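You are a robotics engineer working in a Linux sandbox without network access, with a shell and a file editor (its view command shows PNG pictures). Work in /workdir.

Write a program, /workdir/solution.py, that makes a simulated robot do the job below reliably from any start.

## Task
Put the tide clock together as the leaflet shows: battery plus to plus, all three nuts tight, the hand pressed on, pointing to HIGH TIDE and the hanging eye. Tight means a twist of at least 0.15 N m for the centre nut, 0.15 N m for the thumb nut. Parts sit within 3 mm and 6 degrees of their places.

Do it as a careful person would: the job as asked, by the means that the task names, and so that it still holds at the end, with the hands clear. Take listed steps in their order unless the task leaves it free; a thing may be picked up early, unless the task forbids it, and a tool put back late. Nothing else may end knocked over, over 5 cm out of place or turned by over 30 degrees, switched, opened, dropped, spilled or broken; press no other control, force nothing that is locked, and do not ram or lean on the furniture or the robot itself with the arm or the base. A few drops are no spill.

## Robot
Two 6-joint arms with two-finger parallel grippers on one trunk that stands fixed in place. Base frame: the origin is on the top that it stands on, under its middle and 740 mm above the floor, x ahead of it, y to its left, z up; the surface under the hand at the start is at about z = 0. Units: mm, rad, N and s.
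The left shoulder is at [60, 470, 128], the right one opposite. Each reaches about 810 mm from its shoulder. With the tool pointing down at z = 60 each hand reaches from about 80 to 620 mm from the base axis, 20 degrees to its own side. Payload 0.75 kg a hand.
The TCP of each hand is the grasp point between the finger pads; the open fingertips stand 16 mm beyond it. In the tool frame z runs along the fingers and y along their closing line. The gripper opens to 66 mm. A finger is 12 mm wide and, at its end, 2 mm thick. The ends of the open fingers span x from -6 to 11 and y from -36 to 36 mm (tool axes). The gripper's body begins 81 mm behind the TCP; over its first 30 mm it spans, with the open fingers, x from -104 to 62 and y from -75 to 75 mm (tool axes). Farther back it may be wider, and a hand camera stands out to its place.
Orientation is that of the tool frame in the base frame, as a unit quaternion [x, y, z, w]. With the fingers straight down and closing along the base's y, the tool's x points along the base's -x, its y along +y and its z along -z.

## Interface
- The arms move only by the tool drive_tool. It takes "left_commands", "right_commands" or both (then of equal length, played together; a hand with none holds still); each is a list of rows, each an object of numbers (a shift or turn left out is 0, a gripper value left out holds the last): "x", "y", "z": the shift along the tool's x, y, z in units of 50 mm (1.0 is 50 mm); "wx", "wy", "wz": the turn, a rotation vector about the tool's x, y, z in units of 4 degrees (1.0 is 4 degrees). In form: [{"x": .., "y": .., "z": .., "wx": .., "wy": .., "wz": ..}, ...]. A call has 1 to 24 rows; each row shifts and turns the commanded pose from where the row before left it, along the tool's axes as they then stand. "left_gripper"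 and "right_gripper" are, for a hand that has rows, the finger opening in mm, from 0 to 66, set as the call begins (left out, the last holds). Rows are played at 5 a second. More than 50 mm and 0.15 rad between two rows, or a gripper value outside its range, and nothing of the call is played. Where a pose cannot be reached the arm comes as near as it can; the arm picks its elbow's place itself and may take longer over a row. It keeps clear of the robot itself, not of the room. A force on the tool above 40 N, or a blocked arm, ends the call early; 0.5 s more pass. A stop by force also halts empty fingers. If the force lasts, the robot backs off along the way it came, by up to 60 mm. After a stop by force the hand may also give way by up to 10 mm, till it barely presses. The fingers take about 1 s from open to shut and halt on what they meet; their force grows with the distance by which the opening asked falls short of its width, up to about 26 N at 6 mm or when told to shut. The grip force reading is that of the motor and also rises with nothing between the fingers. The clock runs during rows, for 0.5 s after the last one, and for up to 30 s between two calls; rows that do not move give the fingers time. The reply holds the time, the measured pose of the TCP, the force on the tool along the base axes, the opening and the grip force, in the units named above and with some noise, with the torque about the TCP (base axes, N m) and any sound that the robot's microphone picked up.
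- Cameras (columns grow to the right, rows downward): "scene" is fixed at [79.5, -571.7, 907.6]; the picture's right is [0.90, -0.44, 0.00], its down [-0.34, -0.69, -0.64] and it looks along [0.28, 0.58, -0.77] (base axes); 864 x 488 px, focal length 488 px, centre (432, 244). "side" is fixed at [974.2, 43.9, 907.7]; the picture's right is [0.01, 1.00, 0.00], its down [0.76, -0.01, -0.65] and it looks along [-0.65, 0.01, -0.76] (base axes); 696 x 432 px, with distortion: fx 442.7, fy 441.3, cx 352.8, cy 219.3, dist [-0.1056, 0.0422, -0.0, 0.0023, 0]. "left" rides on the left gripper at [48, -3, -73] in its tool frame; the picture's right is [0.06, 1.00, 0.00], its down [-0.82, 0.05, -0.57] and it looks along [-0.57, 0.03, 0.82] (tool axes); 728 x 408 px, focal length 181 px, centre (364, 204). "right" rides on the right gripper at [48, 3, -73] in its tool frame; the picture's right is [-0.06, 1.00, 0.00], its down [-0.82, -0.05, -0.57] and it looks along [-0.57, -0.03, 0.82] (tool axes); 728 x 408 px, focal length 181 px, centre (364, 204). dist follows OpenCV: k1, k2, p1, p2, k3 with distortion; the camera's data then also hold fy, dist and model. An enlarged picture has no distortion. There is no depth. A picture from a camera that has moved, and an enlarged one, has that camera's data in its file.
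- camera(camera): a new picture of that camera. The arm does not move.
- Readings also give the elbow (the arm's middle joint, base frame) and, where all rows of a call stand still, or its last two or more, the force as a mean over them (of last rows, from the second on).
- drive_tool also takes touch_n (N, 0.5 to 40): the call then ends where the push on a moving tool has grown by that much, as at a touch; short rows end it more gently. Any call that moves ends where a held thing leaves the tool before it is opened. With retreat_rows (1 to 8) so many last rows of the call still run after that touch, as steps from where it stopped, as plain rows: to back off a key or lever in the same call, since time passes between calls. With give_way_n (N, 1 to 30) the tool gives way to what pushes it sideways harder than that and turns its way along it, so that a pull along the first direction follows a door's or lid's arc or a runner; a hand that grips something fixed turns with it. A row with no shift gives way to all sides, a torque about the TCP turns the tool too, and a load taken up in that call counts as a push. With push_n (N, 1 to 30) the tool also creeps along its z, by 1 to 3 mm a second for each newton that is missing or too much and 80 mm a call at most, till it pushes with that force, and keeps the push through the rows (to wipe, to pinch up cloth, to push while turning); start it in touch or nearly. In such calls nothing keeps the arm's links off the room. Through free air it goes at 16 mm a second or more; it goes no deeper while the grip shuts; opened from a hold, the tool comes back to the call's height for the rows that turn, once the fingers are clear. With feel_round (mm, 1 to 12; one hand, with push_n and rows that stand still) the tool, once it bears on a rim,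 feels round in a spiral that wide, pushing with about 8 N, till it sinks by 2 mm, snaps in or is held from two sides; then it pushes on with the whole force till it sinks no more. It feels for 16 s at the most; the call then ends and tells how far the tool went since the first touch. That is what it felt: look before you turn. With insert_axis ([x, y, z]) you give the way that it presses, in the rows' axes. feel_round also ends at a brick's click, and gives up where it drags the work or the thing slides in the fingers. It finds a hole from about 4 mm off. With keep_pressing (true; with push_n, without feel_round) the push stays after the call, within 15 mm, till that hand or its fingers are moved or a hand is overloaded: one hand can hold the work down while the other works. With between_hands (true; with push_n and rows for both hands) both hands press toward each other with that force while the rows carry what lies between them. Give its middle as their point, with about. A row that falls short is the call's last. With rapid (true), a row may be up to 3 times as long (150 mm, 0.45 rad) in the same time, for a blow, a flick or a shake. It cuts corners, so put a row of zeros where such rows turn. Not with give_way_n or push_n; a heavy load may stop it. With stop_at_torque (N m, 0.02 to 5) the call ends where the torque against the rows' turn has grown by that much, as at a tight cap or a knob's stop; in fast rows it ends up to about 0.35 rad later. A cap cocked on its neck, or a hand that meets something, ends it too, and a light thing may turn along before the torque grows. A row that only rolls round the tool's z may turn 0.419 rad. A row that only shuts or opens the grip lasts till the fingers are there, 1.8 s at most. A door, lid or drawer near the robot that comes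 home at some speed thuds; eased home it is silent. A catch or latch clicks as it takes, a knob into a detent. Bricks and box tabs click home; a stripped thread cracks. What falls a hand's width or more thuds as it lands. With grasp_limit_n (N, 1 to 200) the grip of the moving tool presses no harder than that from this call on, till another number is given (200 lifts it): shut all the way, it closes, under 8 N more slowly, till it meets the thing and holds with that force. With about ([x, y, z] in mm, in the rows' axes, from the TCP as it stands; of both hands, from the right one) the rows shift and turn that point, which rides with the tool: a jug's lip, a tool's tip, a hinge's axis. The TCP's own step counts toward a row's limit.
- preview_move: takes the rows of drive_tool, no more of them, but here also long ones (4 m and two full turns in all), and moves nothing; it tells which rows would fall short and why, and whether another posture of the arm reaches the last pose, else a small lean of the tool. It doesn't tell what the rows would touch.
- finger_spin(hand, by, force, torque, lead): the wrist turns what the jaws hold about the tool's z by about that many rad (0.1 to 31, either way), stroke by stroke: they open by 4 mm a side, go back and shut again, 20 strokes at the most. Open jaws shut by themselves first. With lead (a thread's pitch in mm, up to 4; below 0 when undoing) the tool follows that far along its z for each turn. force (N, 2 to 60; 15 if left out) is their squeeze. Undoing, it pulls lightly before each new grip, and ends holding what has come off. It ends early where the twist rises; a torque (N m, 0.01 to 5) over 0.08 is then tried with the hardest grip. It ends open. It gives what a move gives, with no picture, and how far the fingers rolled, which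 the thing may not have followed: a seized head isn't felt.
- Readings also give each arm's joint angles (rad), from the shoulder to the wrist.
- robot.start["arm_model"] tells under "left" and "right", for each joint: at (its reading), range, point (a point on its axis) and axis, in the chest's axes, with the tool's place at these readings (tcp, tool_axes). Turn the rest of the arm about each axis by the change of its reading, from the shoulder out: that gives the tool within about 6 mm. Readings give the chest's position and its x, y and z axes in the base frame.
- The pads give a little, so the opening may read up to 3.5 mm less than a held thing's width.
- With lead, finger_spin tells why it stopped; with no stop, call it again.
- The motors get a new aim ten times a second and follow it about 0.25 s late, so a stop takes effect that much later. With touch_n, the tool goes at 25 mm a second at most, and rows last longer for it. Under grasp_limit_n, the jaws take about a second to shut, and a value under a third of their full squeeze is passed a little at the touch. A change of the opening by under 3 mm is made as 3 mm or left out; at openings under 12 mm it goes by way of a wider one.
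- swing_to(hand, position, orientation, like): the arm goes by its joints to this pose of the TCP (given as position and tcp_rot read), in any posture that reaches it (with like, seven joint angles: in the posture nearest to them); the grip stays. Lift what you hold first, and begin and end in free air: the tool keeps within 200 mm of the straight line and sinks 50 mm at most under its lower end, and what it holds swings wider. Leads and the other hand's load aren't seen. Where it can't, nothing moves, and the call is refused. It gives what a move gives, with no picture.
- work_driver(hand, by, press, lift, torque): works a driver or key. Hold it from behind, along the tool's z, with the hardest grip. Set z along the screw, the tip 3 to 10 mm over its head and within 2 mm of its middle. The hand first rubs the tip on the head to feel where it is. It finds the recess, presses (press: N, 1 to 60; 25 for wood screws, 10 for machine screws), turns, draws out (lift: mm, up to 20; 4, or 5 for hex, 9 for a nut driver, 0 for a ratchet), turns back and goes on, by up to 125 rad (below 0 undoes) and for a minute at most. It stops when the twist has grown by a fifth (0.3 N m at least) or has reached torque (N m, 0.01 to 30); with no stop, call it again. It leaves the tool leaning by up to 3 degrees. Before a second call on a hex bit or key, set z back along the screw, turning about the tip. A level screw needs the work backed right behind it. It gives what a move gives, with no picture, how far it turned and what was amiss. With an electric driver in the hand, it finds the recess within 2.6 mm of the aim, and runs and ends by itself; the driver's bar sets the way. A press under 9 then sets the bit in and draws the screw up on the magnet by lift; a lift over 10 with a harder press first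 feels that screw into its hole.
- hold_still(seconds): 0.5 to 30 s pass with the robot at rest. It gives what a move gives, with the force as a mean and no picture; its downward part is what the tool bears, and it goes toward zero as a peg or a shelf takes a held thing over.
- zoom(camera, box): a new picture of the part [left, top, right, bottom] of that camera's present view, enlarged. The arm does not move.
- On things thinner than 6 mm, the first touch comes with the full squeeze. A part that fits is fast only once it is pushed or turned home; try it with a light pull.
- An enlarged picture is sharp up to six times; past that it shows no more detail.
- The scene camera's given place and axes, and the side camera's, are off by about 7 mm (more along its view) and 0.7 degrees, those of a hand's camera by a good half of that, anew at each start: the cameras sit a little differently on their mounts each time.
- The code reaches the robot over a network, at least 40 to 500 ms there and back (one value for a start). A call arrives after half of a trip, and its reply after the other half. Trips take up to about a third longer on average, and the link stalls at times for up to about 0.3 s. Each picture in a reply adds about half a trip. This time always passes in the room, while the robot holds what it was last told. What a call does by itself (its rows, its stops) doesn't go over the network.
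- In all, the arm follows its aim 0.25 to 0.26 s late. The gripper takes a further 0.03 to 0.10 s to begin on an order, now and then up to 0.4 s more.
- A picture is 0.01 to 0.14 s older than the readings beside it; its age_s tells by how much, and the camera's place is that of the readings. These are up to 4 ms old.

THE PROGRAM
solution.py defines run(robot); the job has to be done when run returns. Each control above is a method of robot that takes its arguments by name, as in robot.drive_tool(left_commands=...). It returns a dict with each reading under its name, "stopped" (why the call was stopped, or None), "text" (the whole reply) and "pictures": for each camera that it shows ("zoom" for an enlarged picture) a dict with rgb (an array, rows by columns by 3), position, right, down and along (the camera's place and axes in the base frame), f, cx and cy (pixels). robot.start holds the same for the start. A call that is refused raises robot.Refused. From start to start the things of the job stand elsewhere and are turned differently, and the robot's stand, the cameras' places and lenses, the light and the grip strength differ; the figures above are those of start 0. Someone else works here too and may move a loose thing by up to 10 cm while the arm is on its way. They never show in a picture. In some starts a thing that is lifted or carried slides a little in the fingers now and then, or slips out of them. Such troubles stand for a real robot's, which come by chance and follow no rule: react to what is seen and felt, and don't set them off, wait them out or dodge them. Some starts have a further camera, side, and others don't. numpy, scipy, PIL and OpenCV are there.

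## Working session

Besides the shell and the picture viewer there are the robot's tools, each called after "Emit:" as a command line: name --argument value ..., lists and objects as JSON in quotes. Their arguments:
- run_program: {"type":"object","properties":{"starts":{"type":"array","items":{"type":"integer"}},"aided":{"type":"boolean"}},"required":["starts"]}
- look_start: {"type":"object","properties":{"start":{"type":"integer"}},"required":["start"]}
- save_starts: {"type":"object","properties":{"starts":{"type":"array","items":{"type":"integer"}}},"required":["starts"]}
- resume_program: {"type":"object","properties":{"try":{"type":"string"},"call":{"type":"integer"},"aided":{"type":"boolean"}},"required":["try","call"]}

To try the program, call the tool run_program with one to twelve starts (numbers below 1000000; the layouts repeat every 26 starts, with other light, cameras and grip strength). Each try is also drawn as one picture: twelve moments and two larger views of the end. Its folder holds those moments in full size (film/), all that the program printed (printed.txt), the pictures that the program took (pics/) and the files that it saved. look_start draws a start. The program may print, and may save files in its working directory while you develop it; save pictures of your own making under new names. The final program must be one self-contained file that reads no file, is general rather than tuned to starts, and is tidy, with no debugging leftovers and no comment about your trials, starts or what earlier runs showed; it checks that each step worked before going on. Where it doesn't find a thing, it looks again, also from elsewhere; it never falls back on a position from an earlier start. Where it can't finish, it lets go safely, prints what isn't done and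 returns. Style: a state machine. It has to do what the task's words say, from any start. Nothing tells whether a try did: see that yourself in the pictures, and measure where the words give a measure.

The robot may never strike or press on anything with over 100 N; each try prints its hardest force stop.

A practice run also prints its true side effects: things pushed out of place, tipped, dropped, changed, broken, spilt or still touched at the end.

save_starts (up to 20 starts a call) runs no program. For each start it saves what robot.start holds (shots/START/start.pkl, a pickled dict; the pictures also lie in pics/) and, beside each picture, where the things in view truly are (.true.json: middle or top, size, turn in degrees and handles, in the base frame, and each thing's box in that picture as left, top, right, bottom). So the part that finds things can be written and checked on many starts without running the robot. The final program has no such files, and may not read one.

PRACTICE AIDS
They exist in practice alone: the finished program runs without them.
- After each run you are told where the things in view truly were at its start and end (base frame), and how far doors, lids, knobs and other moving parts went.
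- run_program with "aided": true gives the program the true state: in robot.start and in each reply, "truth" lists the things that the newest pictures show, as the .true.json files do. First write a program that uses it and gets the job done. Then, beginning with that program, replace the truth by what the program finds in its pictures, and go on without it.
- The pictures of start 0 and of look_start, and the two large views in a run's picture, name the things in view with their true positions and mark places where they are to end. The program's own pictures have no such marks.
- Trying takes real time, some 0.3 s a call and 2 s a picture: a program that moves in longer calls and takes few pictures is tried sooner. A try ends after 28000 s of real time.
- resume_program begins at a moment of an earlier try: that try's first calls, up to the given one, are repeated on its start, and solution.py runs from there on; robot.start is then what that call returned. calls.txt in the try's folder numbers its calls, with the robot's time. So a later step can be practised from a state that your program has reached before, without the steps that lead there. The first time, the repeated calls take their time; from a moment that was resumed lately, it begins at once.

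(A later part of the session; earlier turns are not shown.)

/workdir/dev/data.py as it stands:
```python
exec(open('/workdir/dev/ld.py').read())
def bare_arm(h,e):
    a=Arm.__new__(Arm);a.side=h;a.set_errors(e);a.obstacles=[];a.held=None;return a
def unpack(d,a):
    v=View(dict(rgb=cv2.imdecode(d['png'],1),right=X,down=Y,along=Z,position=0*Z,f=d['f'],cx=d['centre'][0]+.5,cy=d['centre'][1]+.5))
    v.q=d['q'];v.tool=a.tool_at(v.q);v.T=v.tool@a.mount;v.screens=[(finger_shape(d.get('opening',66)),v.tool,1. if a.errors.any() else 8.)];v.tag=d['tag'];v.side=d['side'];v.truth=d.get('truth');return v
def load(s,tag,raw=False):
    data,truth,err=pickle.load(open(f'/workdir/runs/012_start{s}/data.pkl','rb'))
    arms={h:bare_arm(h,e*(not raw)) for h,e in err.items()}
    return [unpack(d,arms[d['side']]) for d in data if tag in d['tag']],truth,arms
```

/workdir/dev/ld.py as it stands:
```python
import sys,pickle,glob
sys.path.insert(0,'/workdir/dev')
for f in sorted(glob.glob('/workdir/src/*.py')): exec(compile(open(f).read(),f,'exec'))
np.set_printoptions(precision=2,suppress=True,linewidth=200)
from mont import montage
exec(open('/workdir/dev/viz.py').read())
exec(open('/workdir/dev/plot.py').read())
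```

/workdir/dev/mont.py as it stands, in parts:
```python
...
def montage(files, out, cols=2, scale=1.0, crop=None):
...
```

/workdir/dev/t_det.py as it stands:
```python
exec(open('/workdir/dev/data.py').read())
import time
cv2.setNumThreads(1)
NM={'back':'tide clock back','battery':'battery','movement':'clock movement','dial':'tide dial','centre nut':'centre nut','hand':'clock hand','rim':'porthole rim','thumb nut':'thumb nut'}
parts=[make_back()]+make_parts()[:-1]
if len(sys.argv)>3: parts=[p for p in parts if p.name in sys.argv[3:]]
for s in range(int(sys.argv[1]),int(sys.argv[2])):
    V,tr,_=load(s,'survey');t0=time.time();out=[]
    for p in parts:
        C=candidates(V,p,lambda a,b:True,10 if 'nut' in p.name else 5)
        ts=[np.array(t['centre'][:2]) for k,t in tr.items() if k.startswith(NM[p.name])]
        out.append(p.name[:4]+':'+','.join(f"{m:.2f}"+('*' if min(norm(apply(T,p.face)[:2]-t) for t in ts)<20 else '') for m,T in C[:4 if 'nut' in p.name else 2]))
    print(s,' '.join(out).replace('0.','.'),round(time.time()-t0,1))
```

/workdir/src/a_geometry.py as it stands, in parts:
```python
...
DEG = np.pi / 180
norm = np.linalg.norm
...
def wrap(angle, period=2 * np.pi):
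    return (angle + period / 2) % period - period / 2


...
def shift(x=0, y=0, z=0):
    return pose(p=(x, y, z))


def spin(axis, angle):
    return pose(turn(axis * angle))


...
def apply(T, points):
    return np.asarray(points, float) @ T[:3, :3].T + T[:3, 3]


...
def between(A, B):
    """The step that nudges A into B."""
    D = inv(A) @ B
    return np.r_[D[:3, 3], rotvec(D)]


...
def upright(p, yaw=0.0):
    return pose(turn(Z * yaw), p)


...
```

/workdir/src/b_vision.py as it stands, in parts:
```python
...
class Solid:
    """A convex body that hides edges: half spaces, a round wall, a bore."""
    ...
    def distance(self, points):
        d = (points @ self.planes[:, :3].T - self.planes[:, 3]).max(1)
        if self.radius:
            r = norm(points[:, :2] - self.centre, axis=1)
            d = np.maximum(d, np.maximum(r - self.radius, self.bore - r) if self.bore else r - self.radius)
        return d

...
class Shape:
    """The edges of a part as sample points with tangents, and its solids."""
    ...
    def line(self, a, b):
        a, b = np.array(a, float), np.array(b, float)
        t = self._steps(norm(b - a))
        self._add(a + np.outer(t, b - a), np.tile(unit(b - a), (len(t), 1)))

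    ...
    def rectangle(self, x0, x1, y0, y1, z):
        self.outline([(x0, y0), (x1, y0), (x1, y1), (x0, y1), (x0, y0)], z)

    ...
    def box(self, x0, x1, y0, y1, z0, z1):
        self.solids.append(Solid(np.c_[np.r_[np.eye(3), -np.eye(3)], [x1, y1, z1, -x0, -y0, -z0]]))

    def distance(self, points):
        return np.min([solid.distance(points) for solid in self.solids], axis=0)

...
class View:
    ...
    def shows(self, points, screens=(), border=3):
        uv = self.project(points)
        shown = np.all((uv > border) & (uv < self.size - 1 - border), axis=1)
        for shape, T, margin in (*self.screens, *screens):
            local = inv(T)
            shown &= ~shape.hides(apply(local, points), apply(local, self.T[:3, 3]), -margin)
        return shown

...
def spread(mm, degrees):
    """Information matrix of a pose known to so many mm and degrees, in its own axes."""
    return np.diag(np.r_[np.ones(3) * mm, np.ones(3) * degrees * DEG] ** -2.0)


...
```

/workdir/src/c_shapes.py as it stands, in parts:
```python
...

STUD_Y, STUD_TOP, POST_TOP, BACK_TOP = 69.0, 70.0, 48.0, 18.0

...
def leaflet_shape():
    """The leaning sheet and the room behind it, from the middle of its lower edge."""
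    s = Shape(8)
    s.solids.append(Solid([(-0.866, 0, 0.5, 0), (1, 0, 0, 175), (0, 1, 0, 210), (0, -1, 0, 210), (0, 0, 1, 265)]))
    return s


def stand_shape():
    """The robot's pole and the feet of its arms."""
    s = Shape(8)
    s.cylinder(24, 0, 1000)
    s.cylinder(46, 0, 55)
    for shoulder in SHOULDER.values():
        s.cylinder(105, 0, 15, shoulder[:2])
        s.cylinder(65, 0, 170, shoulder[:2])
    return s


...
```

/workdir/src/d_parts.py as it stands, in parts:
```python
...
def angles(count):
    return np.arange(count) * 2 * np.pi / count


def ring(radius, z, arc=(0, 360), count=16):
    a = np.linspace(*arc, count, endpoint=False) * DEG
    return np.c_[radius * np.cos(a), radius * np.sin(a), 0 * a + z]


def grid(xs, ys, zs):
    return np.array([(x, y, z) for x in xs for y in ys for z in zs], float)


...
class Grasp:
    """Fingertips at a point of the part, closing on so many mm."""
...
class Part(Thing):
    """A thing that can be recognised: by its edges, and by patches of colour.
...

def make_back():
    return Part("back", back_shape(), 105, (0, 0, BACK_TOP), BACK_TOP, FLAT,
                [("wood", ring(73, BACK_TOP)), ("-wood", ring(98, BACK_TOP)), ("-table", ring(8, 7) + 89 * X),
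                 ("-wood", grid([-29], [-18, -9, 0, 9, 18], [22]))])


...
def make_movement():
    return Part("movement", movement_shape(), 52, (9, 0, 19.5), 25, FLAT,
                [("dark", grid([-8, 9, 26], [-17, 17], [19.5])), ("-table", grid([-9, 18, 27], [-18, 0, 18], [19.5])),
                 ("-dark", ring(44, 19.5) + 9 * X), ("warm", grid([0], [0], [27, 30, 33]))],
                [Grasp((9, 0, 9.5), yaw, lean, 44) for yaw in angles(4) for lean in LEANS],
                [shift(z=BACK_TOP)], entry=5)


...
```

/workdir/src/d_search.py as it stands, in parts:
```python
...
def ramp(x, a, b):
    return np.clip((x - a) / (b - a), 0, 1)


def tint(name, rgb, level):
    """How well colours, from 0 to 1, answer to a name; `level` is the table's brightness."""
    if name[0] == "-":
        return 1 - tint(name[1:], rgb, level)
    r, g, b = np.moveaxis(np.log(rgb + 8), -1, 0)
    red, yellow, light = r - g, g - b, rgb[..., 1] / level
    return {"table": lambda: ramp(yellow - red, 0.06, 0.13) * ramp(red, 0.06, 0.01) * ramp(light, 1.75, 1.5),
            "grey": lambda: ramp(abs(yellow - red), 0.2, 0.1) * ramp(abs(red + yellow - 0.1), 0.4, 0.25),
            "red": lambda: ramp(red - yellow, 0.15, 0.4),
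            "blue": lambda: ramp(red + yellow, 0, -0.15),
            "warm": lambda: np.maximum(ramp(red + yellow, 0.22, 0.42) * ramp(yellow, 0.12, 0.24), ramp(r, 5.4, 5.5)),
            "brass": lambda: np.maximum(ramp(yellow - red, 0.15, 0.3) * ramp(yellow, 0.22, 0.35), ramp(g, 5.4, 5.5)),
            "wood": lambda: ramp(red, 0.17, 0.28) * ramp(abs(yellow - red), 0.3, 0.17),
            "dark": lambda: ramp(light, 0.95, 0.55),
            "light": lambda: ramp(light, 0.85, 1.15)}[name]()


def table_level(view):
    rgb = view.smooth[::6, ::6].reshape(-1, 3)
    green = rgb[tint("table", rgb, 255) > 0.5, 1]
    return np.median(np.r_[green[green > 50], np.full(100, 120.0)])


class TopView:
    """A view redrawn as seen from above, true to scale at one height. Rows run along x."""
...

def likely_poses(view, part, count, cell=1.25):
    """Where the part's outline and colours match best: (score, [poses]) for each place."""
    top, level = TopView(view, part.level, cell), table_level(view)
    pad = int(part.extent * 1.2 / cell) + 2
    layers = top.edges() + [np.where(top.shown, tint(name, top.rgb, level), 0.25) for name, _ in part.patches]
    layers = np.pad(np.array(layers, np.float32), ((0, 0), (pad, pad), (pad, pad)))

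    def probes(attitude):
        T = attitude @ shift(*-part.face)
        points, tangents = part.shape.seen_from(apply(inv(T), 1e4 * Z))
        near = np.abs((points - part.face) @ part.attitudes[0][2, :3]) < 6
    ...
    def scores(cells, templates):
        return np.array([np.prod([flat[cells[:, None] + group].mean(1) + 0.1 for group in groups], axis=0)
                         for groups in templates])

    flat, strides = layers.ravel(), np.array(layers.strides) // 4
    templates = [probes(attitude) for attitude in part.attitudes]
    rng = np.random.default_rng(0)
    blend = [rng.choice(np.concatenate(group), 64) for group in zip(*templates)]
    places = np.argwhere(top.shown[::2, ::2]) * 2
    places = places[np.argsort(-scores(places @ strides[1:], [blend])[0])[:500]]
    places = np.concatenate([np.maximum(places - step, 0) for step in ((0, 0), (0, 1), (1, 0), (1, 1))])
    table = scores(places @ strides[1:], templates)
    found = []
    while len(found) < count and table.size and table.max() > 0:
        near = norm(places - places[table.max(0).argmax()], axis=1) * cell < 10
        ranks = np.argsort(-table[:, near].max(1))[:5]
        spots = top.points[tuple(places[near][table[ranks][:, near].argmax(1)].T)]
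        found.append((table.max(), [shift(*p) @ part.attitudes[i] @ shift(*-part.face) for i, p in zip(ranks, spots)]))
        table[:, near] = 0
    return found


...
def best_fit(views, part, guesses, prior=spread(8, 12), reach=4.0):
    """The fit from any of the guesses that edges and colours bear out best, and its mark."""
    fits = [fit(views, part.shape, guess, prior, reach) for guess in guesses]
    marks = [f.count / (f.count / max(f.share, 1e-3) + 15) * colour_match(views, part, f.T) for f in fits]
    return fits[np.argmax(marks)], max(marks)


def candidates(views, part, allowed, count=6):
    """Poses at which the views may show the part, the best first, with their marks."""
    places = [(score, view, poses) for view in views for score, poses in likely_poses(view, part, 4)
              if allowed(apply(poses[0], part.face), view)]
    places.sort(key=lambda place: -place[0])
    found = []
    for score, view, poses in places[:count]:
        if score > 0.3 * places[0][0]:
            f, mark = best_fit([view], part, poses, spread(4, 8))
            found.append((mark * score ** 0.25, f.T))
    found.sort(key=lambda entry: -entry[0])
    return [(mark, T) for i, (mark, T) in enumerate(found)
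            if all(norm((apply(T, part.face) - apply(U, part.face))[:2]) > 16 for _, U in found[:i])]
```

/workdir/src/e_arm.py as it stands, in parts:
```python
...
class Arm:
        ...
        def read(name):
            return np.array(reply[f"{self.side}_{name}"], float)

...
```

View /workdir/tmp/m.png

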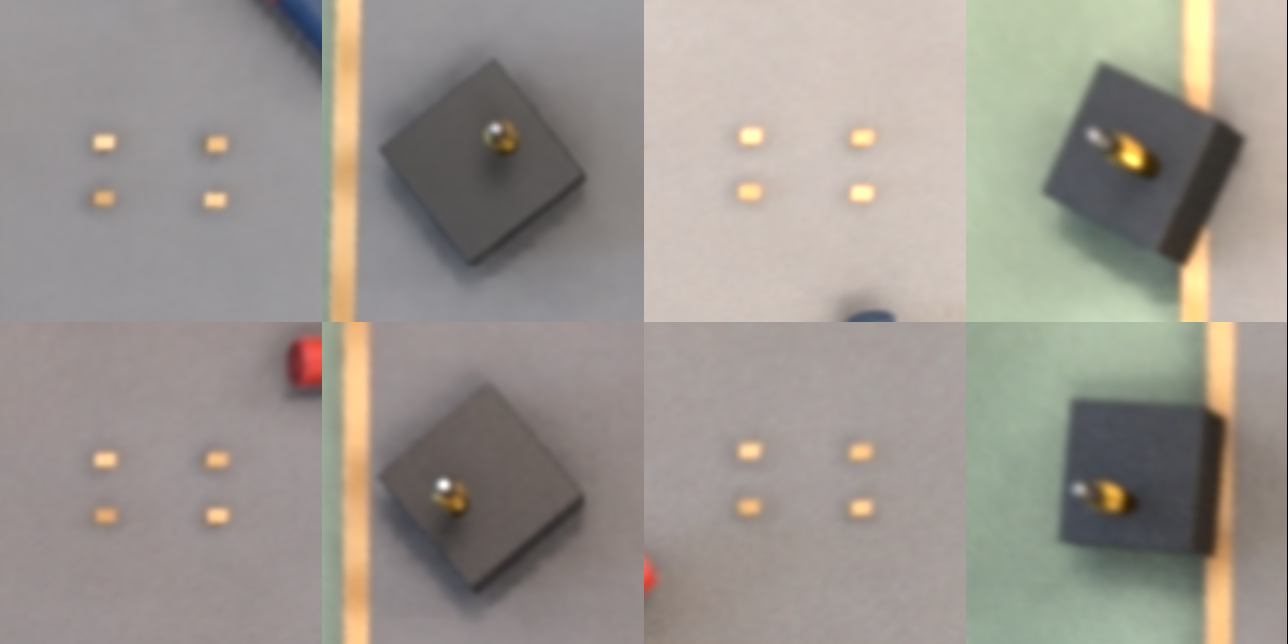

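```bash
cd /workdir; python3 - <<'E'
import re
p='src/d_search.py';s=open(p).read()
s=s.replace('''def likely_poses(view, part, count, cell=1.25):
    """Where the part's outline and colours match best: (score, [poses]) for each place."""
''','''def likely_poses(view, part, count):
    """Where the part's outline and colours match best: (score, [poses]) for each place."""
    cell = max(1.25, part.extent / 60)
''')
s=s.replace('''    places = np.argwhere(top.shown[::2, ::2]) * 2
    places = places[np.argsort(-scores(places @ strides[1:], [blend])[0])[:500]]
    places = np.concatenate([np.maximum(places - step, 0) for step in ((0, 0), (0, 1), (1, 0), (1, 1))])
''','''    rough = top.shown[::2, ::2].astype(np.float32)
    rough[rough > 0] = scores(2 * np.argwhere(rough) @ strides[1:], [blend])[0]
    peaks = np.argwhere((rough > 0) & (rough == cv2.dilate(rough, np.ones((5, 5)))))
    peaks = 2 * peaks[np.argsort(-rough[tuple(peaks.T)])[:40]]
    around = np.argwhere(np.ones((9, 9))) - 4
    places = np.clip((peaks[:, None] + around).reshape(-1, 2), 0, np.array(top.shown.shape) - 1)
''')
s=s.replace("axis=1) * cell < 10\n","axis=1) < 8\n")
s=s.replace("f, mark = best_fit([view], part, poses, spread(4, 8))","f, mark = best_fit([view], part, poses, spread(4, 8), max(4, part.extent / 18))")
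s=s.replace('ramp(light, 0.95, 0.55)','ramp(light, 1.05, 0.65)')
open(p,'w').write(s)

p='src/c_shapes.py';s=open(p).read()
s=s.replace('''    s = Shape(8)
    s.solids.append(Solid([(-0.866''','''    s = Shape(8)
    s.line((0, -210, 0), (0, 210, 0))
    s.spacing = 1
    for y in (-210, 210):
        s.line((0, y, 0), (12, y, 20))
    s.solids.append(Solid([(-0.866''')
s=s.replace('''def stand_shape():''','''def board_shape():
    s = Shape(8)
    s.box(-130, 130, -135, 135, -10, BOARD_TOP)
    for border in (0, 8):
        s.rectangle(border - 130, 130 - border, border - 135, 135 - border, BOARD_TOP)
    return s


def stand_shape():''')
s=s.replace("STUD_Y, STUD_TOP, POST_TOP, BACK_TOP = 69.0, 70.0, 48.0, 18.0","STUD_Y, STUD_TOP, POST_TOP, BACK_TOP, BOARD_TOP = 69.0, 70.0, 48.0, 18.0, 8.0")
open(p,'w').write(s)

p='src/d_parts.py';s=open(p).read()
s=s.replace('''def make_back():''','''def make_board():
    def border(out):
        return np.r_[grid([-130 - out, 130 + out], range(-120, 121, 40), [BOARD_TOP]),
                     grid(range(-120, 121, 40), [-135 - out, 135 + out], [BOARD_TOP])]

    return Part("board", board_shape(), 190, (0, 0, BOARD_TOP), BOARD_TOP, [spin(Z, a) for a in angles(120)[:60]],
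                [("-table", border(-14)), ("table", border(9))])


def make_leaflet():
    return Part("leaflet", leaflet_shape(), 380, (0, 0, 0), 0, [spin(Z, a * DEG) for a in range(-30, 31, 2)],
                [("-table", grid([12, 30], range(-195, 196, 30), [0])), ("table", grid([-8], range(-195, 196, 30), [0])),
                 *(("table", grid([0, 10, 20], [y], [0])) for y in (-226, 226))])


def make_back():''')
s=s.replace('''("-dark", ring(44, 19.5) + 9 * X), ("warm", grid([0], [0], [27, 30, 33]))]''','''("-dark", ring(44, 19.5) + 9 * X), ("warm", ring(2.5, 24, count=8))]''')
open(p,'w').write(s)
E
cat > dev/t_fix.py <<'E'
exec(open('/workdir/dev/data.py').read())
import time
cv2.setNumThreads(1)
for s in range(int(sys.argv[1]),int(sys.argv[2])):
  for raw in (True,False):
    V,tr,_=load(s,'survey',raw);t0=time.time();out=[]
    for p,key,n in ((make_board(),'board',3),(make_leaflet(),'leaflet',2),(make_back(),'clock back',2)):
        if raw and key=='board':continue
        C=candidates(V,p,lambda a,b:True,8)
        ts=[upright([*t['centre'][:2],0],(t['yaw']+90)*DEG)@shift(-8.5*('back' in k)) for k,t in tr.items() if key in k]
        for m,T in C[:n]:
            d=min((between(t,T) for t in ts),key=lambda d:norm(d[:2]))
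            out.append(f"{p.name[:2]} {m:.2f} ({d[0]:.0f},{d[1]:.0f},{d[2]:.0f},{wrap(d[5],np.pi if key=='board' else 7)/DEG:.0f})")
    print(s,' '.join(out).replace('0.','.'),round(time.time()-t0,1))
E
export OPENBLAS_NUM_THREADS=1; (python3 dev/t_fix.py 26 38 > tmp/o1.txt 2>&1 & python3 dev/t_det.py 26 38 > tmp/o2.txt 2>&1; wait); cat tmp/o1.txt tmp/o2.txt
```

```text
26 le .89 (-97,-3,1,-1) le .53 (-372,271,1,-5) ba .78 (-1,-2,-4,-1) ba .17 (-5,60,-0,-91) 5.5
26 bo .89 (-0,0,-1,-0) bo .86 (-1,-0,-0,-0) bo .41 (-2,-22,-1,-0) le .88 (-97,-1,6,-0) le .55 (-366,328,-1,-4) ba .87 (0,0,0,-0) 5.4
27 le .88 (-92,33,2,-5) le .51 (-392,-207,1,-0) ba .66 (6,0,1,-1) 3.6
27 bo .93 (-0,1,-0,0) bo .87 (-1,-1,-0,0) bo .37 (-1,-45,-1,0) le .85 (-97,5,3,-1) le .47 (-386,351,1,-2) ba .76 (-0,0,-0,-0) 5.1
28 le .75 (-86,-21,4,-2) le .44 (-401,-334,-1,-0) ba .75 (7,-13,1,-2) 3.3
28 bo .92 (-1,-0,-0,-0) bo .82 (-1,-0,0,-0) bo .34 (-42,-1,1,-0) le .82 (-95,-1,-2,-1) le .55 (-392,-182,1,-2) ba .66 (-1,-1,2,0) 4.5
29 le .46 (-418,327,1,2) le .35 (-381,-333,-0,5) ba .51 (-4,20,7,0) 3.1
29 bo .92 (-4,1,-0,-0) bo .85 (0,-0,0,-1) bo .38 (-27,1,0,-0) le .83 (-94,-7,-1,0) le .48 (-404,259,-1,2) ba .70 (1,1,-1,-0) ba .15 (-20,59,1,-81) 5.2
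30 le .83 (-95,-4,-1,-1) le .47 (-392,343,-0,-1) ba .78 (-2,-1,1,-1) 3.4
30 bo .92 (-0,-0,-0,0) bo .85 (0,0,-1,-0) bo .35 (0,46,-1,-0) le .76 (-94,17,3,-2) le .50 (-430,-265,-0,-2) ba .79 (0,-0,0,-0) 4.8
31 le .87 (-92,23,1,1) le .50 (-407,-319,-0,1) ba .77 (8,26,-4,0) 3.0
31 bo .92 (-1,1,-0,0) bo .84 (-0,-0,-0,0) bo .37 (-1,61,-1,0) le .81 (-93,-3,-1,-0) le .51 (-402,-307,-0,5) ba .76 (-0,0,-1,-0) 5.1
32 le .48 (-397,-319,-0,-8) le .44 (-370,303,1,-4) ba .88 (-2,-14,2,-1) 3.0
32 bo .92 (-0,-0,-0,0) bo .73 (-0,-0,-0,-0) bo .44 (-0,-27,-1,0) le .81 (-94,-1,-1,-1) le .49 (-385,-320,-0,-2) ba .89 (0,-0,-0,-0) 4.5
33 le .87 (-94,5,1,-1) le .52 (-362,387,1,-6) ba .53 (2,6,-0,-2) ba .17 (7,63,1,-87) 4.3
33 bo .88 (2,-0,-0,-0) bo .84 (-3,-1,-0,-1) bo .39 (3,34,-0,-0) le .53 (-361,374,-1,-5) le .47 (-364,340,-1,-5) ba .72 (-0,0,-1,-0) 5.2
34 le .83 (-98,-14,1,-2) le .51 (-394,307,-2,-2) ba .79 (-6,-10,3,-1) ba .17 (3,48,3,-84) 3.3
34 bo .94 (-1,-1,-0,-1) bo .82 (-0,-1,-1,-0) bo .37 (-43,-0,-2,-0) le .82 (-96,-9,-0,0) le .54 (-394,-198,-1,-1) ba .69 (-0,-0,1,0) ba .13 (-31,-56,1,65) 5.5
35 le .57 (-420,350,-1,7) le .48 (-419,368,0,7) ba .47 (15,-9,7,0) ba .13 (-35,-51,-0,42) 5.2
35 bo .92 (-0,-0,-0,0) bo .91 (-2,-1,-0,0) bo .36 (-1,66,-1,0) le .86 (-95,3,2,-1) le .61 (-434,351,-1,7) ba .79 (0,-0,0,-0) 4.6
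36 le .81 (-96,-28,1,5) le .50 (-395,244,-0,4) ba .76 (-7,-17,-1,5) ba .18 (-15,40,1,-85) 3.8
36 bo .91 (-2,0,0,-0) bo .90 (2,0,-1,-0) bo .39 (-41,-1,2,-0) le .87 (-96,-4,6,-0) le .52 (-393,286,1,-0) ba .73 (0,0,-0,-0) ba .20 (4,58,1,-89) 6.1
37 le .51 (-390,-346,-0,4) le .49 (-378,354,3,-2) ba .43 (14,-5,2,2) ba .16 (17,54,2,-77) 3.8
37 bo .91 (-1,1,-1,-0) bo .90 (-1,-0,-0,-0) bo .42 (-36,-0,-1,-0) le .50 (-390,311,-0,-0) le .48 (-384,-340,1,1) ba .73 (-1,-0,-0,0) 5.0
26 back:.87* batt:.78*,.32 move:.67*,.31 dial:.97* cent:.90*,.55,.47,.42 hand:.93*,.57 rim:.91* thum:.98*,.90*,.85,.80 12.8
27 back:.76* batt:.81*,.27 move:.59*,.28 dial:.98* cent:.94*,.81,.42,.41 hand:.73*,.49 rim:.84* thum:.98*,.97*,.87,.66 12.6
28 back:.66* batt:.78*,.30 move:.50*,.26 dial:.99* cent:.88*,.57,.51,.41 hand:.86* rim:1.00* thum:.90*,.90,.73*,.65 11.3
29 back:.70*,.15 batt:.65*,.27 move:.36*,.26 dial:.95* cent:.93,.81,.57,.52 hand:.91*,.47 rim:.96* thum:.97,.87*,.86*,.70 11.7
30 back:.79* batt:.77*,.31 move:.67*,.23 dial:.99* cent:.75*,.39,.36,.36 hand:.88*,.55 rim:.87* thum:.98*,.96,.92*,.78 11.8
31 back:.76* batt:.79*,.29 move:.51*,.24 dial:.95* cent:.71,.43,.41,.37 hand:.83*,.49 rim:.79,.25 thum:.95*,.89*,.84 12.8
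32 back:.89* batt:.82*,.30 move:.31,.27 dial:1.01* cent:.90*,.58,.56,.45 hand:.94* rim:.97* thum:.98*,.89,.83*,.58 11.5
33 back:.72* batt:.75*,.30 move:.57*,.30 dial:.97* cent:.92*,.59,.43,.35 hand:.90* rim:.88*,.24* thum:.98*,.91,.85,.65 12.5
34 back:.69*,.13 batt:.83*,.30 move:.68*,.27 dial:1.01* cent:.92*,.49,.44,.37 hand:.83*,.56 rim:.94* thum:.96*,.93*,.89,.51 12.4
35 back:.79* batt:.64*,.25 move:.65,.22 dial:.97* cent:.98*,.61,.58,.41 hand:.90*,.22* rim:.99* thum:.98*,.96*,.86,.73 11.9
36 back:.73*,.20 batt:.81*,.31 move:.61*,.26 dial:.99* cent:.90*,.63,.56,.40 hand:.91*,.53 rim:.88* thum:.97*,.92*,.90,.83 13.5
37 back:.73* batt:.77*,.36 move:.27,.27 dial:.98* cent:.89*,.84,.50,.50 hand:.94*,.44 rim:.71* thum:.94*,.90,.88*,.77 12.4
```

```bash
cd /workdir; python3 - <<'E'
p='src/d_search.py';s=open(p).read()
s=s.replace('''    table = scores(places @ strides[1:], templates)
''','''    if top.shown.sum() < 12000:
        places = np.argwhere(top.shown)
    table = scores(places @ strides[1:], templates)
''')
open(p,'w').write(s)
E
cat > dev/t_mov.py <<'E'
exec(open('/workdir/dev/data.py').read())
ims=[];p=make_movement()
for s in (32,37,29,28):
    V,tr,_=load(s,'survey');c=np.array(tr['clock movement']['centre'][:2]);print(s,tr['clock movement']['centre'])
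    V=[v for v in V if v.shows(np.r_[c,25][None]).all()]
    for v in V[:3]:
        t=TopView(v,25,.5,c-55,c+55);lv=table_level(v)
        ims.append(np.r_[np.clip(t.rgb[::-1,::-1,::-1]*1.4,0,255),np.dstack([tint(n,t.rgb,lv) for n in('dark','table','warm')])[::-1,::-1]*255].astype(np.uint8))
        L=likely_poses(v,p,4);print([(round(sc,2),round(norm(apply(P[0],p.face)[:2]-c))) for sc,P in L],[(round(best_fit([v],p,P,spread(4,8))[1],2)) for sc,P in L])
montage(ims,'tmp/m.png',6,1)
E
export OPENBLAS_NUM_THREADS=1; python3 dev/t_mov.py | sed 's/np.float[0-9]*//g'
```

```text
32 [202.0, 471.0, 30.0]
[((0.36), 16), ((0.26), 29), ((0.25), 27), ((0.23), 42)] [(0.3), (0.32), (0.26), (0.23)]
[((0.37), 18), ((0.32), 192), ((0.31), 377), ((0.31), 390)] [(0.32), (0.26), (0.29), (0.3)]
37 [249.0, 451.0, 33.0]
[((0.51), 2), ((0.32), 28), ((0.29), 37), ((0.28), 285)] [(0.53), (0.34), (0.33), (0.27)]
[((0.51), 1), ((0.34), 372), ((0.33), 136), ((0.33), 355)] [(0.53), (0.25), (0.23), (0.26)]
[((0.46), 303), ((0.4), 365), ((0.4), 314), ((0.36), 359)] [(0.33), (0.27), (0.34), (0.21)]
29 [348.0, 537.0, 31.0]
[((0.65), 10), ((0.4), 350), ((0.37), 331), ((0.34), 278)] [(0.4), (0.25), (0.22), (0.38)]
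[((0.62), 415), ((0.58), 370), ((0.57), 363), ((0.51), 371)] [(0.29), (0.27), (0.3), (0.27)]
28 [279.0, 454.0, 33.0]
[((0.23), 54), ((0.21), 189), ((0.2), 53), ((0.19), 50)] [(0.33), (0.29), (0.23), (0.29)]
[((0.63), 1), ((0.33), 356), ((0.32), 125), ((0.29), 123)] [(0.56), (0.26), (0.2), (0.18)]
[((0.47), 3), ((0.43), 295), ((0.36), 360), ((0.35), 358)] [(0.47), (0.26), (0.19), (0.27)]
```

View /workdir/tmp/m.png

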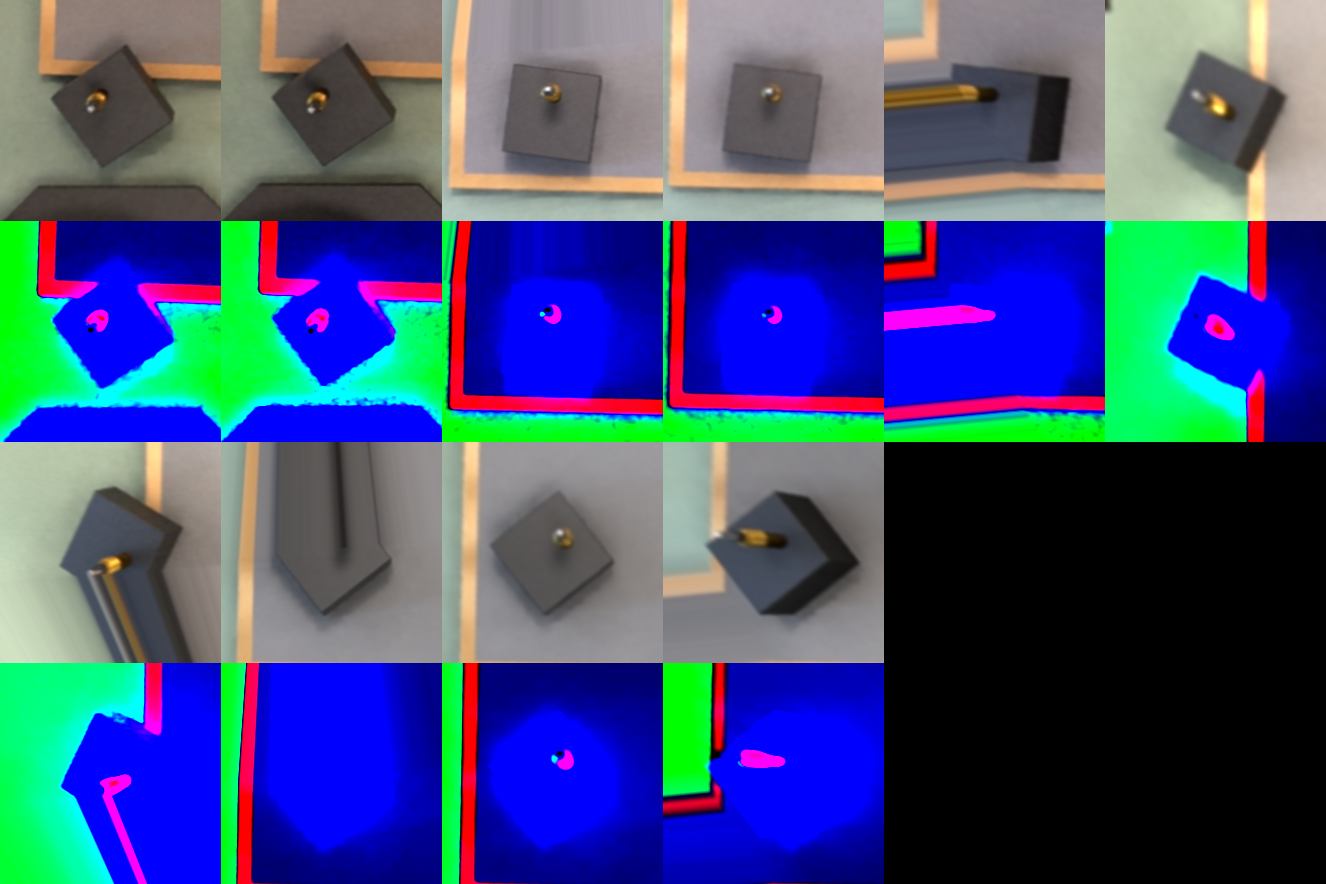

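```bash
cd /workdir; python3 - <<'E'
p='src/d_parts.py';s=open(p).read()
a=s.index('                [("dark", grid([-8');b=s.index('                [Grasp((9, 0, 9.5)')
s=s[:a]+'''                [("dark", grid([-8, 9, 26], [-17, 17], [19.5])), ("warm", ring(2.5, 24, count=8)),
                 *(("grey", ring(18.5, 19.5, (a, a + 90), 4) + 9 * X) for a in range(0, 360, 90))],
'''+s[b:]
open(p,'w').write(s)
p='dev/t_det.py';s=open(p).read()
s=s.replace("lambda a,b:True","lambda a,b:stand_shape().distance(a[None]*[1,1,0])[0]>0")
open(p,'w').write(s)
E
export OPENBLAS_NUM_THREADS=1; (python3 dev/t_fix.py 26 38 | grep -o "^.. \|le [^)]*)" | tr '\n' ' ' | sed 's/ \([23][0-9]\)  /\n\1 /g' > tmp/o1.txt 2>&1 & python3 dev/t_det.py 26 38 movement > tmp/o2.txt 2>&1; wait); cat tmp/o1.txt; echo; cat tmp/o2.txt
```

```text
26  le .89 (-97,-3,1,-1) le .57 (-380,272,-1,-5)
26 le .88 (-97,-1,6,-0) le .55 (-366,328,-1,-4)
27 le .88 (-92,33,2,-5) le .51 (-392,-207,1,-0)
27 le .81 (-96,-8,0,1) le .49 (-399,-233,1,1)
28 le .75 (-86,-21,4,-2) le .44 (-401,-334,-1,-0)
28 le .83 (-95,-7,-1,0) le .55 (-392,-182,1,-2)
29 le .86 (-103,23,6,-1) le .48 (-415,200,-0,2)
29 le .83 (-94,-7,-1,0) le .48 (-402,201,-0,2)
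30 le .83 (-95,-4,-1,-1) le .47 (-389,348,0,-1)
30 le .87 (-95,5,4,-1) le .50 (-430,-265,-0,-2)
31 le .87 (-92,23,1,1) le .50 (-407,-319,-0,1)
31 le .81 (-93,-3,-1,-0) le .51 (-402,-307,-0,5)
32 le .74 (-92,-13,2,-3) le .48 (-397,-319,-0,-8)
32 le .81 (-94,-1,-1,-1) le .49 (-385,-320,-0,-2)
33 le .87 (-94,5,1,-1) le .51 (-369,355,-1,-5)
33 le .85 (-97,-3,6,-0) le .53 (-361,374,-1,-5)
34 le .83 (-98,-14,1,-2) le .51 (-394,307,-2,-2)
34 le .82 (-96,-9,-0,0) le .54 (-394,-198,-1,-1)
35 le .57 (-420,350,-1,7) le .48 (-413,318,0,7)
35 le .86 (-95,3,2,-1) le .50 (-428,300,1,6)
36 le .81 (-96,-28,1,5) le .49 (-398,295,-0,4)
36 le .87 (-96,-4,6,-0) le .52 (-393,286,1,-0)
37 le .80 (-80,-3,1,-3) le .51 (-390,-346,-0,4)
37 le .80 (-95,-9,1,1) le .47 (-390,330,-1,-0) 
26 move:.74*,.20 2.1
27 move:.61*,.28 1.9
28 move:.69*,.29* 1.9
29 move:.45*,.26 1.9
30 move:.79*,.24 1.8
31 move:.67* 1.9
32 move:.63*,.33* 1.8
33 move:.68*,.24 1.8
34 move:.79*,.30 1.8
35 move:.74,.30 1.8
36 move:.82*,.19 1.8
37 move:.67*,.30* 1.7
```

```bash
cd /workdir; cat dev/e7.py; ls runs/007_start1; head -c 3500 runs/007_start1/out.txt 2>/dev/null || head -c 3500 runs/007_start1/printed.txt
```

```text
import pickle
np.set_printoptions(precision=2,suppress=True,linewidth=200)
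def down(p,yaw=0,pitch=0,roll=0): return upright(p,yaw*DEG)@DOWN@spin(Y,pitch*DEG)@spin(X,roll*DEG)
class A:
    def __init__(s,r,h,out):
        s.r=r;s.h=h;s.note(r.start);s.aim=s.q.copy();s.out=out
        s.lead=np.outer([-1,1],[3,10,10,12,6,7])/1000;s.log=[]
    def note(s,r):
        g=lambda n:np.array(r[s.h+'_'+n],float);s.last=r
        q=g('joint angles')[[0,1,3,4,5,6]]*JOINT_SIGNS[s.h];T=forward(s.h,q)
        w=np.r_[[1/.05]*3,[1/.0008]*3];J=jacobian(s.h,q,T[:3,3])*w[:,None]
        e=np.r_[g('position')-T[:3,3],rotvec(Rotation.from_quat(g('tcp_rot')).as_matrix()@T[:3,:3].T)]*w
        s.q=q+np.linalg.solve(J.T@J+np.eye(6)/.002**2,J.T@e);s.T=forward(s.h,s.q)
    def swing(s,T):
        q0=s.q;t=s.last['t'];s.aim=inverse(s.h,T)
        r=s.r.swing_to(hand=s.h,position=T[:3,3].tolist(),orientation=Rotation.from_matrix(T[:3,:3]).as_quat().tolist(),like=np.insert(s.aim*JOINT_SIGNS[s.h],2,0).tolist())
        s.note(r);print('swing',round(r['t']-t,1),r['stopped'],'dq',s.aim-q0,'aim-q',(s.aim-s.q)*1e3,[k for k in r if not k.startswith(('left_','right_','chest'))],file=s.out)
    def raw(s,aims):
        Ts=[forward(s.h,a) for a in [s.aim]+list(aims)]
        rows=[dict(zip(('x','y','z','wx','wy','wz'),map(float,between(a,b)/np.r_[[50]*3,[4*DEG]*3]))) for a,b in zip(Ts,Ts[1:])]
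        s.note(s.r.drive_tool(**{s.h+'_commands':rows}));s.aim=aims[-1]
import os,time
def lin(a,b,n): return [a+(b-a)*(i+1)/n for i in range(n)]
def run(robot):
    out=open('out.txt','w');k=int(os.getcwd().split('start')[-1])
    a=A(robot,'left',out);T=down((330,100,120),-90);rng=np.random.default_rng(0)
    a.swing(T);g=a.aim.copy()
    for up,n,wig in ((12,4,(20,30)),(12,10,(20,30)),(12,2,(20,30)),(12,4,(20,0)),(25,6,(20,30))):
        R=[];Q=[]
        for i in range(10):
            d=np.r_[rng.uniform(-1,1,2),rng.uniform(-2,2)]
            q=inverse('left',shift(*d)@T);top=inverse('left',shift(*(d+up*Z))@T);w=np.array([wig[0],0,0,wig[1],0,wig[0]])/1000
            a.raw(lin(a.aim,top+w,2)+[top+w]+lin(top+w,top,2)+lin(top,q,n)+[q]*2)
            if i: R.append(a.T[:3,3]-T[:3,3]-d);Q.append((a.q-q)*1e3)
        print(up,n,wig,'mean',np.mean(R,0),'sd',np.std(R,0),'q',np.mean(Q,0),np.std(Q,0),file=out)
        for _ in range(2):
            T1=a.T;a.note(robot.hold_still(seconds=1.5));print('   creep',a.T[:3,3]-T1[:3,3],file=out,end='')
        print(file=out)
calls.txt
film
film.png
log.pkl
pics
printed.txt
solution.py
 t 4.7 pos [446.3 467.6 200.8] err [-3.7 -2.4  0.8] [-4.1 -8.5  8.4 -4.   6.1  0.1] F [-4.2, -0.3, -0.7] w 65.9 0.1
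 t 7.5 pos [447.5 468.3 201.1] err [-2.5 -1.7  1.1] [-2.3 -8.6  7.5 -4.   1.1  1.9] F [-5.2, -0.7, -1.5] w 19.7 0.0
 t 10.8 pos [447.9 468.3 201. ] err [-2.1 -1.7  1. ] [-2.3 -8.6  7.8 -4.  -1.2  1.9] F [0.3, 0.1, 0.9] w 65.6 0.0
 t 18.5 pos [249.3  91.5 133.4] err [ 1.85 -0.05  1.91] [ -1.9  -0.7  -5.5  12.6   3.1 -12.5] F [0.2, -0.2, 1.7] w 65.6 0.2
 t 22.5 pos [367.1 210.7 184.8] err [  1.56  -2.08 -12.14] [-7.5 28.8 -0.7  9.7 -6.4 -1.4] F [0.8, -1.1, -1.3] w 65.6 0.0
 t 25.9 pos [223.8  16.6 155.6] err [ 1.02  0.75 -3.17] [-1.8  6.9 -0.9 10.4  3.5 -2.3] F [-2.1, 5.6, -1.4] w 65.6 0.1
 t 30.9 pos [395.4 375.9 186.4] err [ 3.07 -0.99 -9.37] [-4.2 27.2 -2.6  2.2 -8.4  0.5] F [5.2, 0.5, -1.0] w 65.6 0.0
 t 41.0 pos [247.8   2.8 149.7] err [ 0.01  3.05 -3.36] [-1.7  0.9 10.1  9.6  4.3  2.5] F [-2.9, 6.2, -2.0] w 65.6 0.1
 t 49.1 pos [208.4 273.8 182. ] err [ 0.48 -1.07 -2.31] [-12.1   9.8  -2.   10.1  -8.5  -8. ] F [2.5, -1.1, 0.1] w 65.6 0.0
 t 53.8 pos [254.3  16.  159.4] err [ 0.36  0.39 -3.39] [-3.   4.5  3.9  9.9 -2.2  0.3] F [-2.7, 6.0, -1.6] w 65.6 0.0
 t 60.8 pos [230.9 426.  214.7] err [ 1.32 -0.21 -0.96] [-1.   4.6  2.8 -4.9 -5.9  3.7] F [2.8, 1.8, 0.8] w 65.6 0.0
 t 68.0 pos [220.9  -1.9 161.2] err [-0.91  2.13 -2.29] [-4.5 -0.2  7.9 10.5  3.7 -8.6] F [-1.5, 6.1, -2.6] w 65.6 0.0
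 t 78.7 pos [254.8   3.4 206.2] err [-0.01 -0.29 -4.2 ] [-3.8  7.4  1.4  9.4  0.7  6.2] F [-0.7, 2.3, -0.7] w 65.6 0.1
 t 88.3 pos [224.6  54.6 146. ] err [  0.88  -2.73 -15.23] [ -5.7  41.6 -11.2  12.    4.5 -13.2] F [2.3, -5.5, 1.9] w 65.6 0.0
 t 92.2 pos [382.1 218.2 189.9] err [  3.16  -1.61 -12.63] [-4.6 30.6 -2.9  9.8 -7.6  3.1] F [5.2, -1.9, 0.3] w 65.6 0.0
 t 95.6 pos [272.5  84.1 145.9] err [-0.15 -0.31 -8.82] [-5.3 16.4  5.5 10.6 -5.9 -6.7] F [2.4, -3.4, 0.5] w 65.6 0.0
 t 99.2 pos [337.9  92.2 173.6] err [-0.37 -0.66 -1.88] [-5.   1.   1.8  8.9 -4.9 -5.5] F [-4.4, 5.0, -2.2] w 65.6 0.0
 t 108.2 pos [217.   56.3 127. ] err [  2.03  -0.35 -15.12] [-0.5 35.5 -1.9 10.2 -1.5  0.9] F [2.5, -6.0, 1.1] w 65.6 0.1
 t 116.7 pos [378.4 327.4 226.6] err [ 4.94 -1.31 -6.84] [-5.3 26.6 -9.9  4.2 -5.7 -0.7] F [3.2, -0.3, 0.2] w 65.6 0.0
 t 124.7 pos [ 446.5 -471.   200.9] err [-3.5 -1.   0.9] [ -3.6 -10.6  10.7   2.    1.9  -1.8] F [-4.4, 0.4, -1.5] w 65.9 0.0
 t 127.5 pos [ 447.7 -471.2  201.4] err [-2.3 -1.2  1.4] [-4.1 -6.7  4.   2.   4.7 -2.3] F [-3.5, -0.7, -1.7] w 20.5 0.1
 t 130.3 pos [ 448.7 -471.7  201.5] err [-1.3 -1.7  1.5] [-4.4 -7.4  4.6  0.  -1.2 -2.4] F [-2.1, -0.5, -0.7] w 65.6 0.0
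 t 135.8 pos [ 401.  -289.5  158.1] err [ 1.77 -1.38  2.14] [-1.8 -6.3 -7.1 -8.  -3.4  3.1] F [-1.2, -0.4, 1.1] w 65.6 0.0
 t 138.0 pos [ 340.6 -341.6  169.6] err [ 1.02 -0.79 -3.07] [ -0.6  15.3  -5.7  -4.5   4.6 -10.4] F [3.1, -1.1, -0.6] w 65.6 0.1
 t 145.5 pos [316.3 -15.1 218. ] err [-1.   -1.35 -3.71] [  5.6  -5.7  23.6 -14.2  -6.2  -3.9] F [-3.0, -8.1, -3.5] w 65.6 0.0
 t 153.0 pos [ 223.5 -307.7  160.3] err [ 1.55 -1.19  0.57] [-2.3  1.4 -8.1 -9.4  0.   0.8] F [3.0, 0.3, 1.2] w 65.6 0.1
 t 156.0 pos [ 338.3 -172.   130.4] err [ 0.37 -2.16 -0.39] [ -2.6  -6.5   3.3 -10.4  -6.    4.7] F [-4.2, -1.0, -0.2] w 65.6 0.2
 t 159.0 pos [301.5 -40.8 158.9] err [ 0.29 -1.94 -2.4 ] [  2.   -3.4  10.4 -12.6  -6.2   3.4] F [-2.7, -5.1, -1.9] w 65.6 0.1
 t 162.2 pos [ 396.2 -213.6  151.4] err [ 3.21  1.65 -9.93] [  4.9  27.5 -13.   -9.9  -7.5  10.4] F [5.
```

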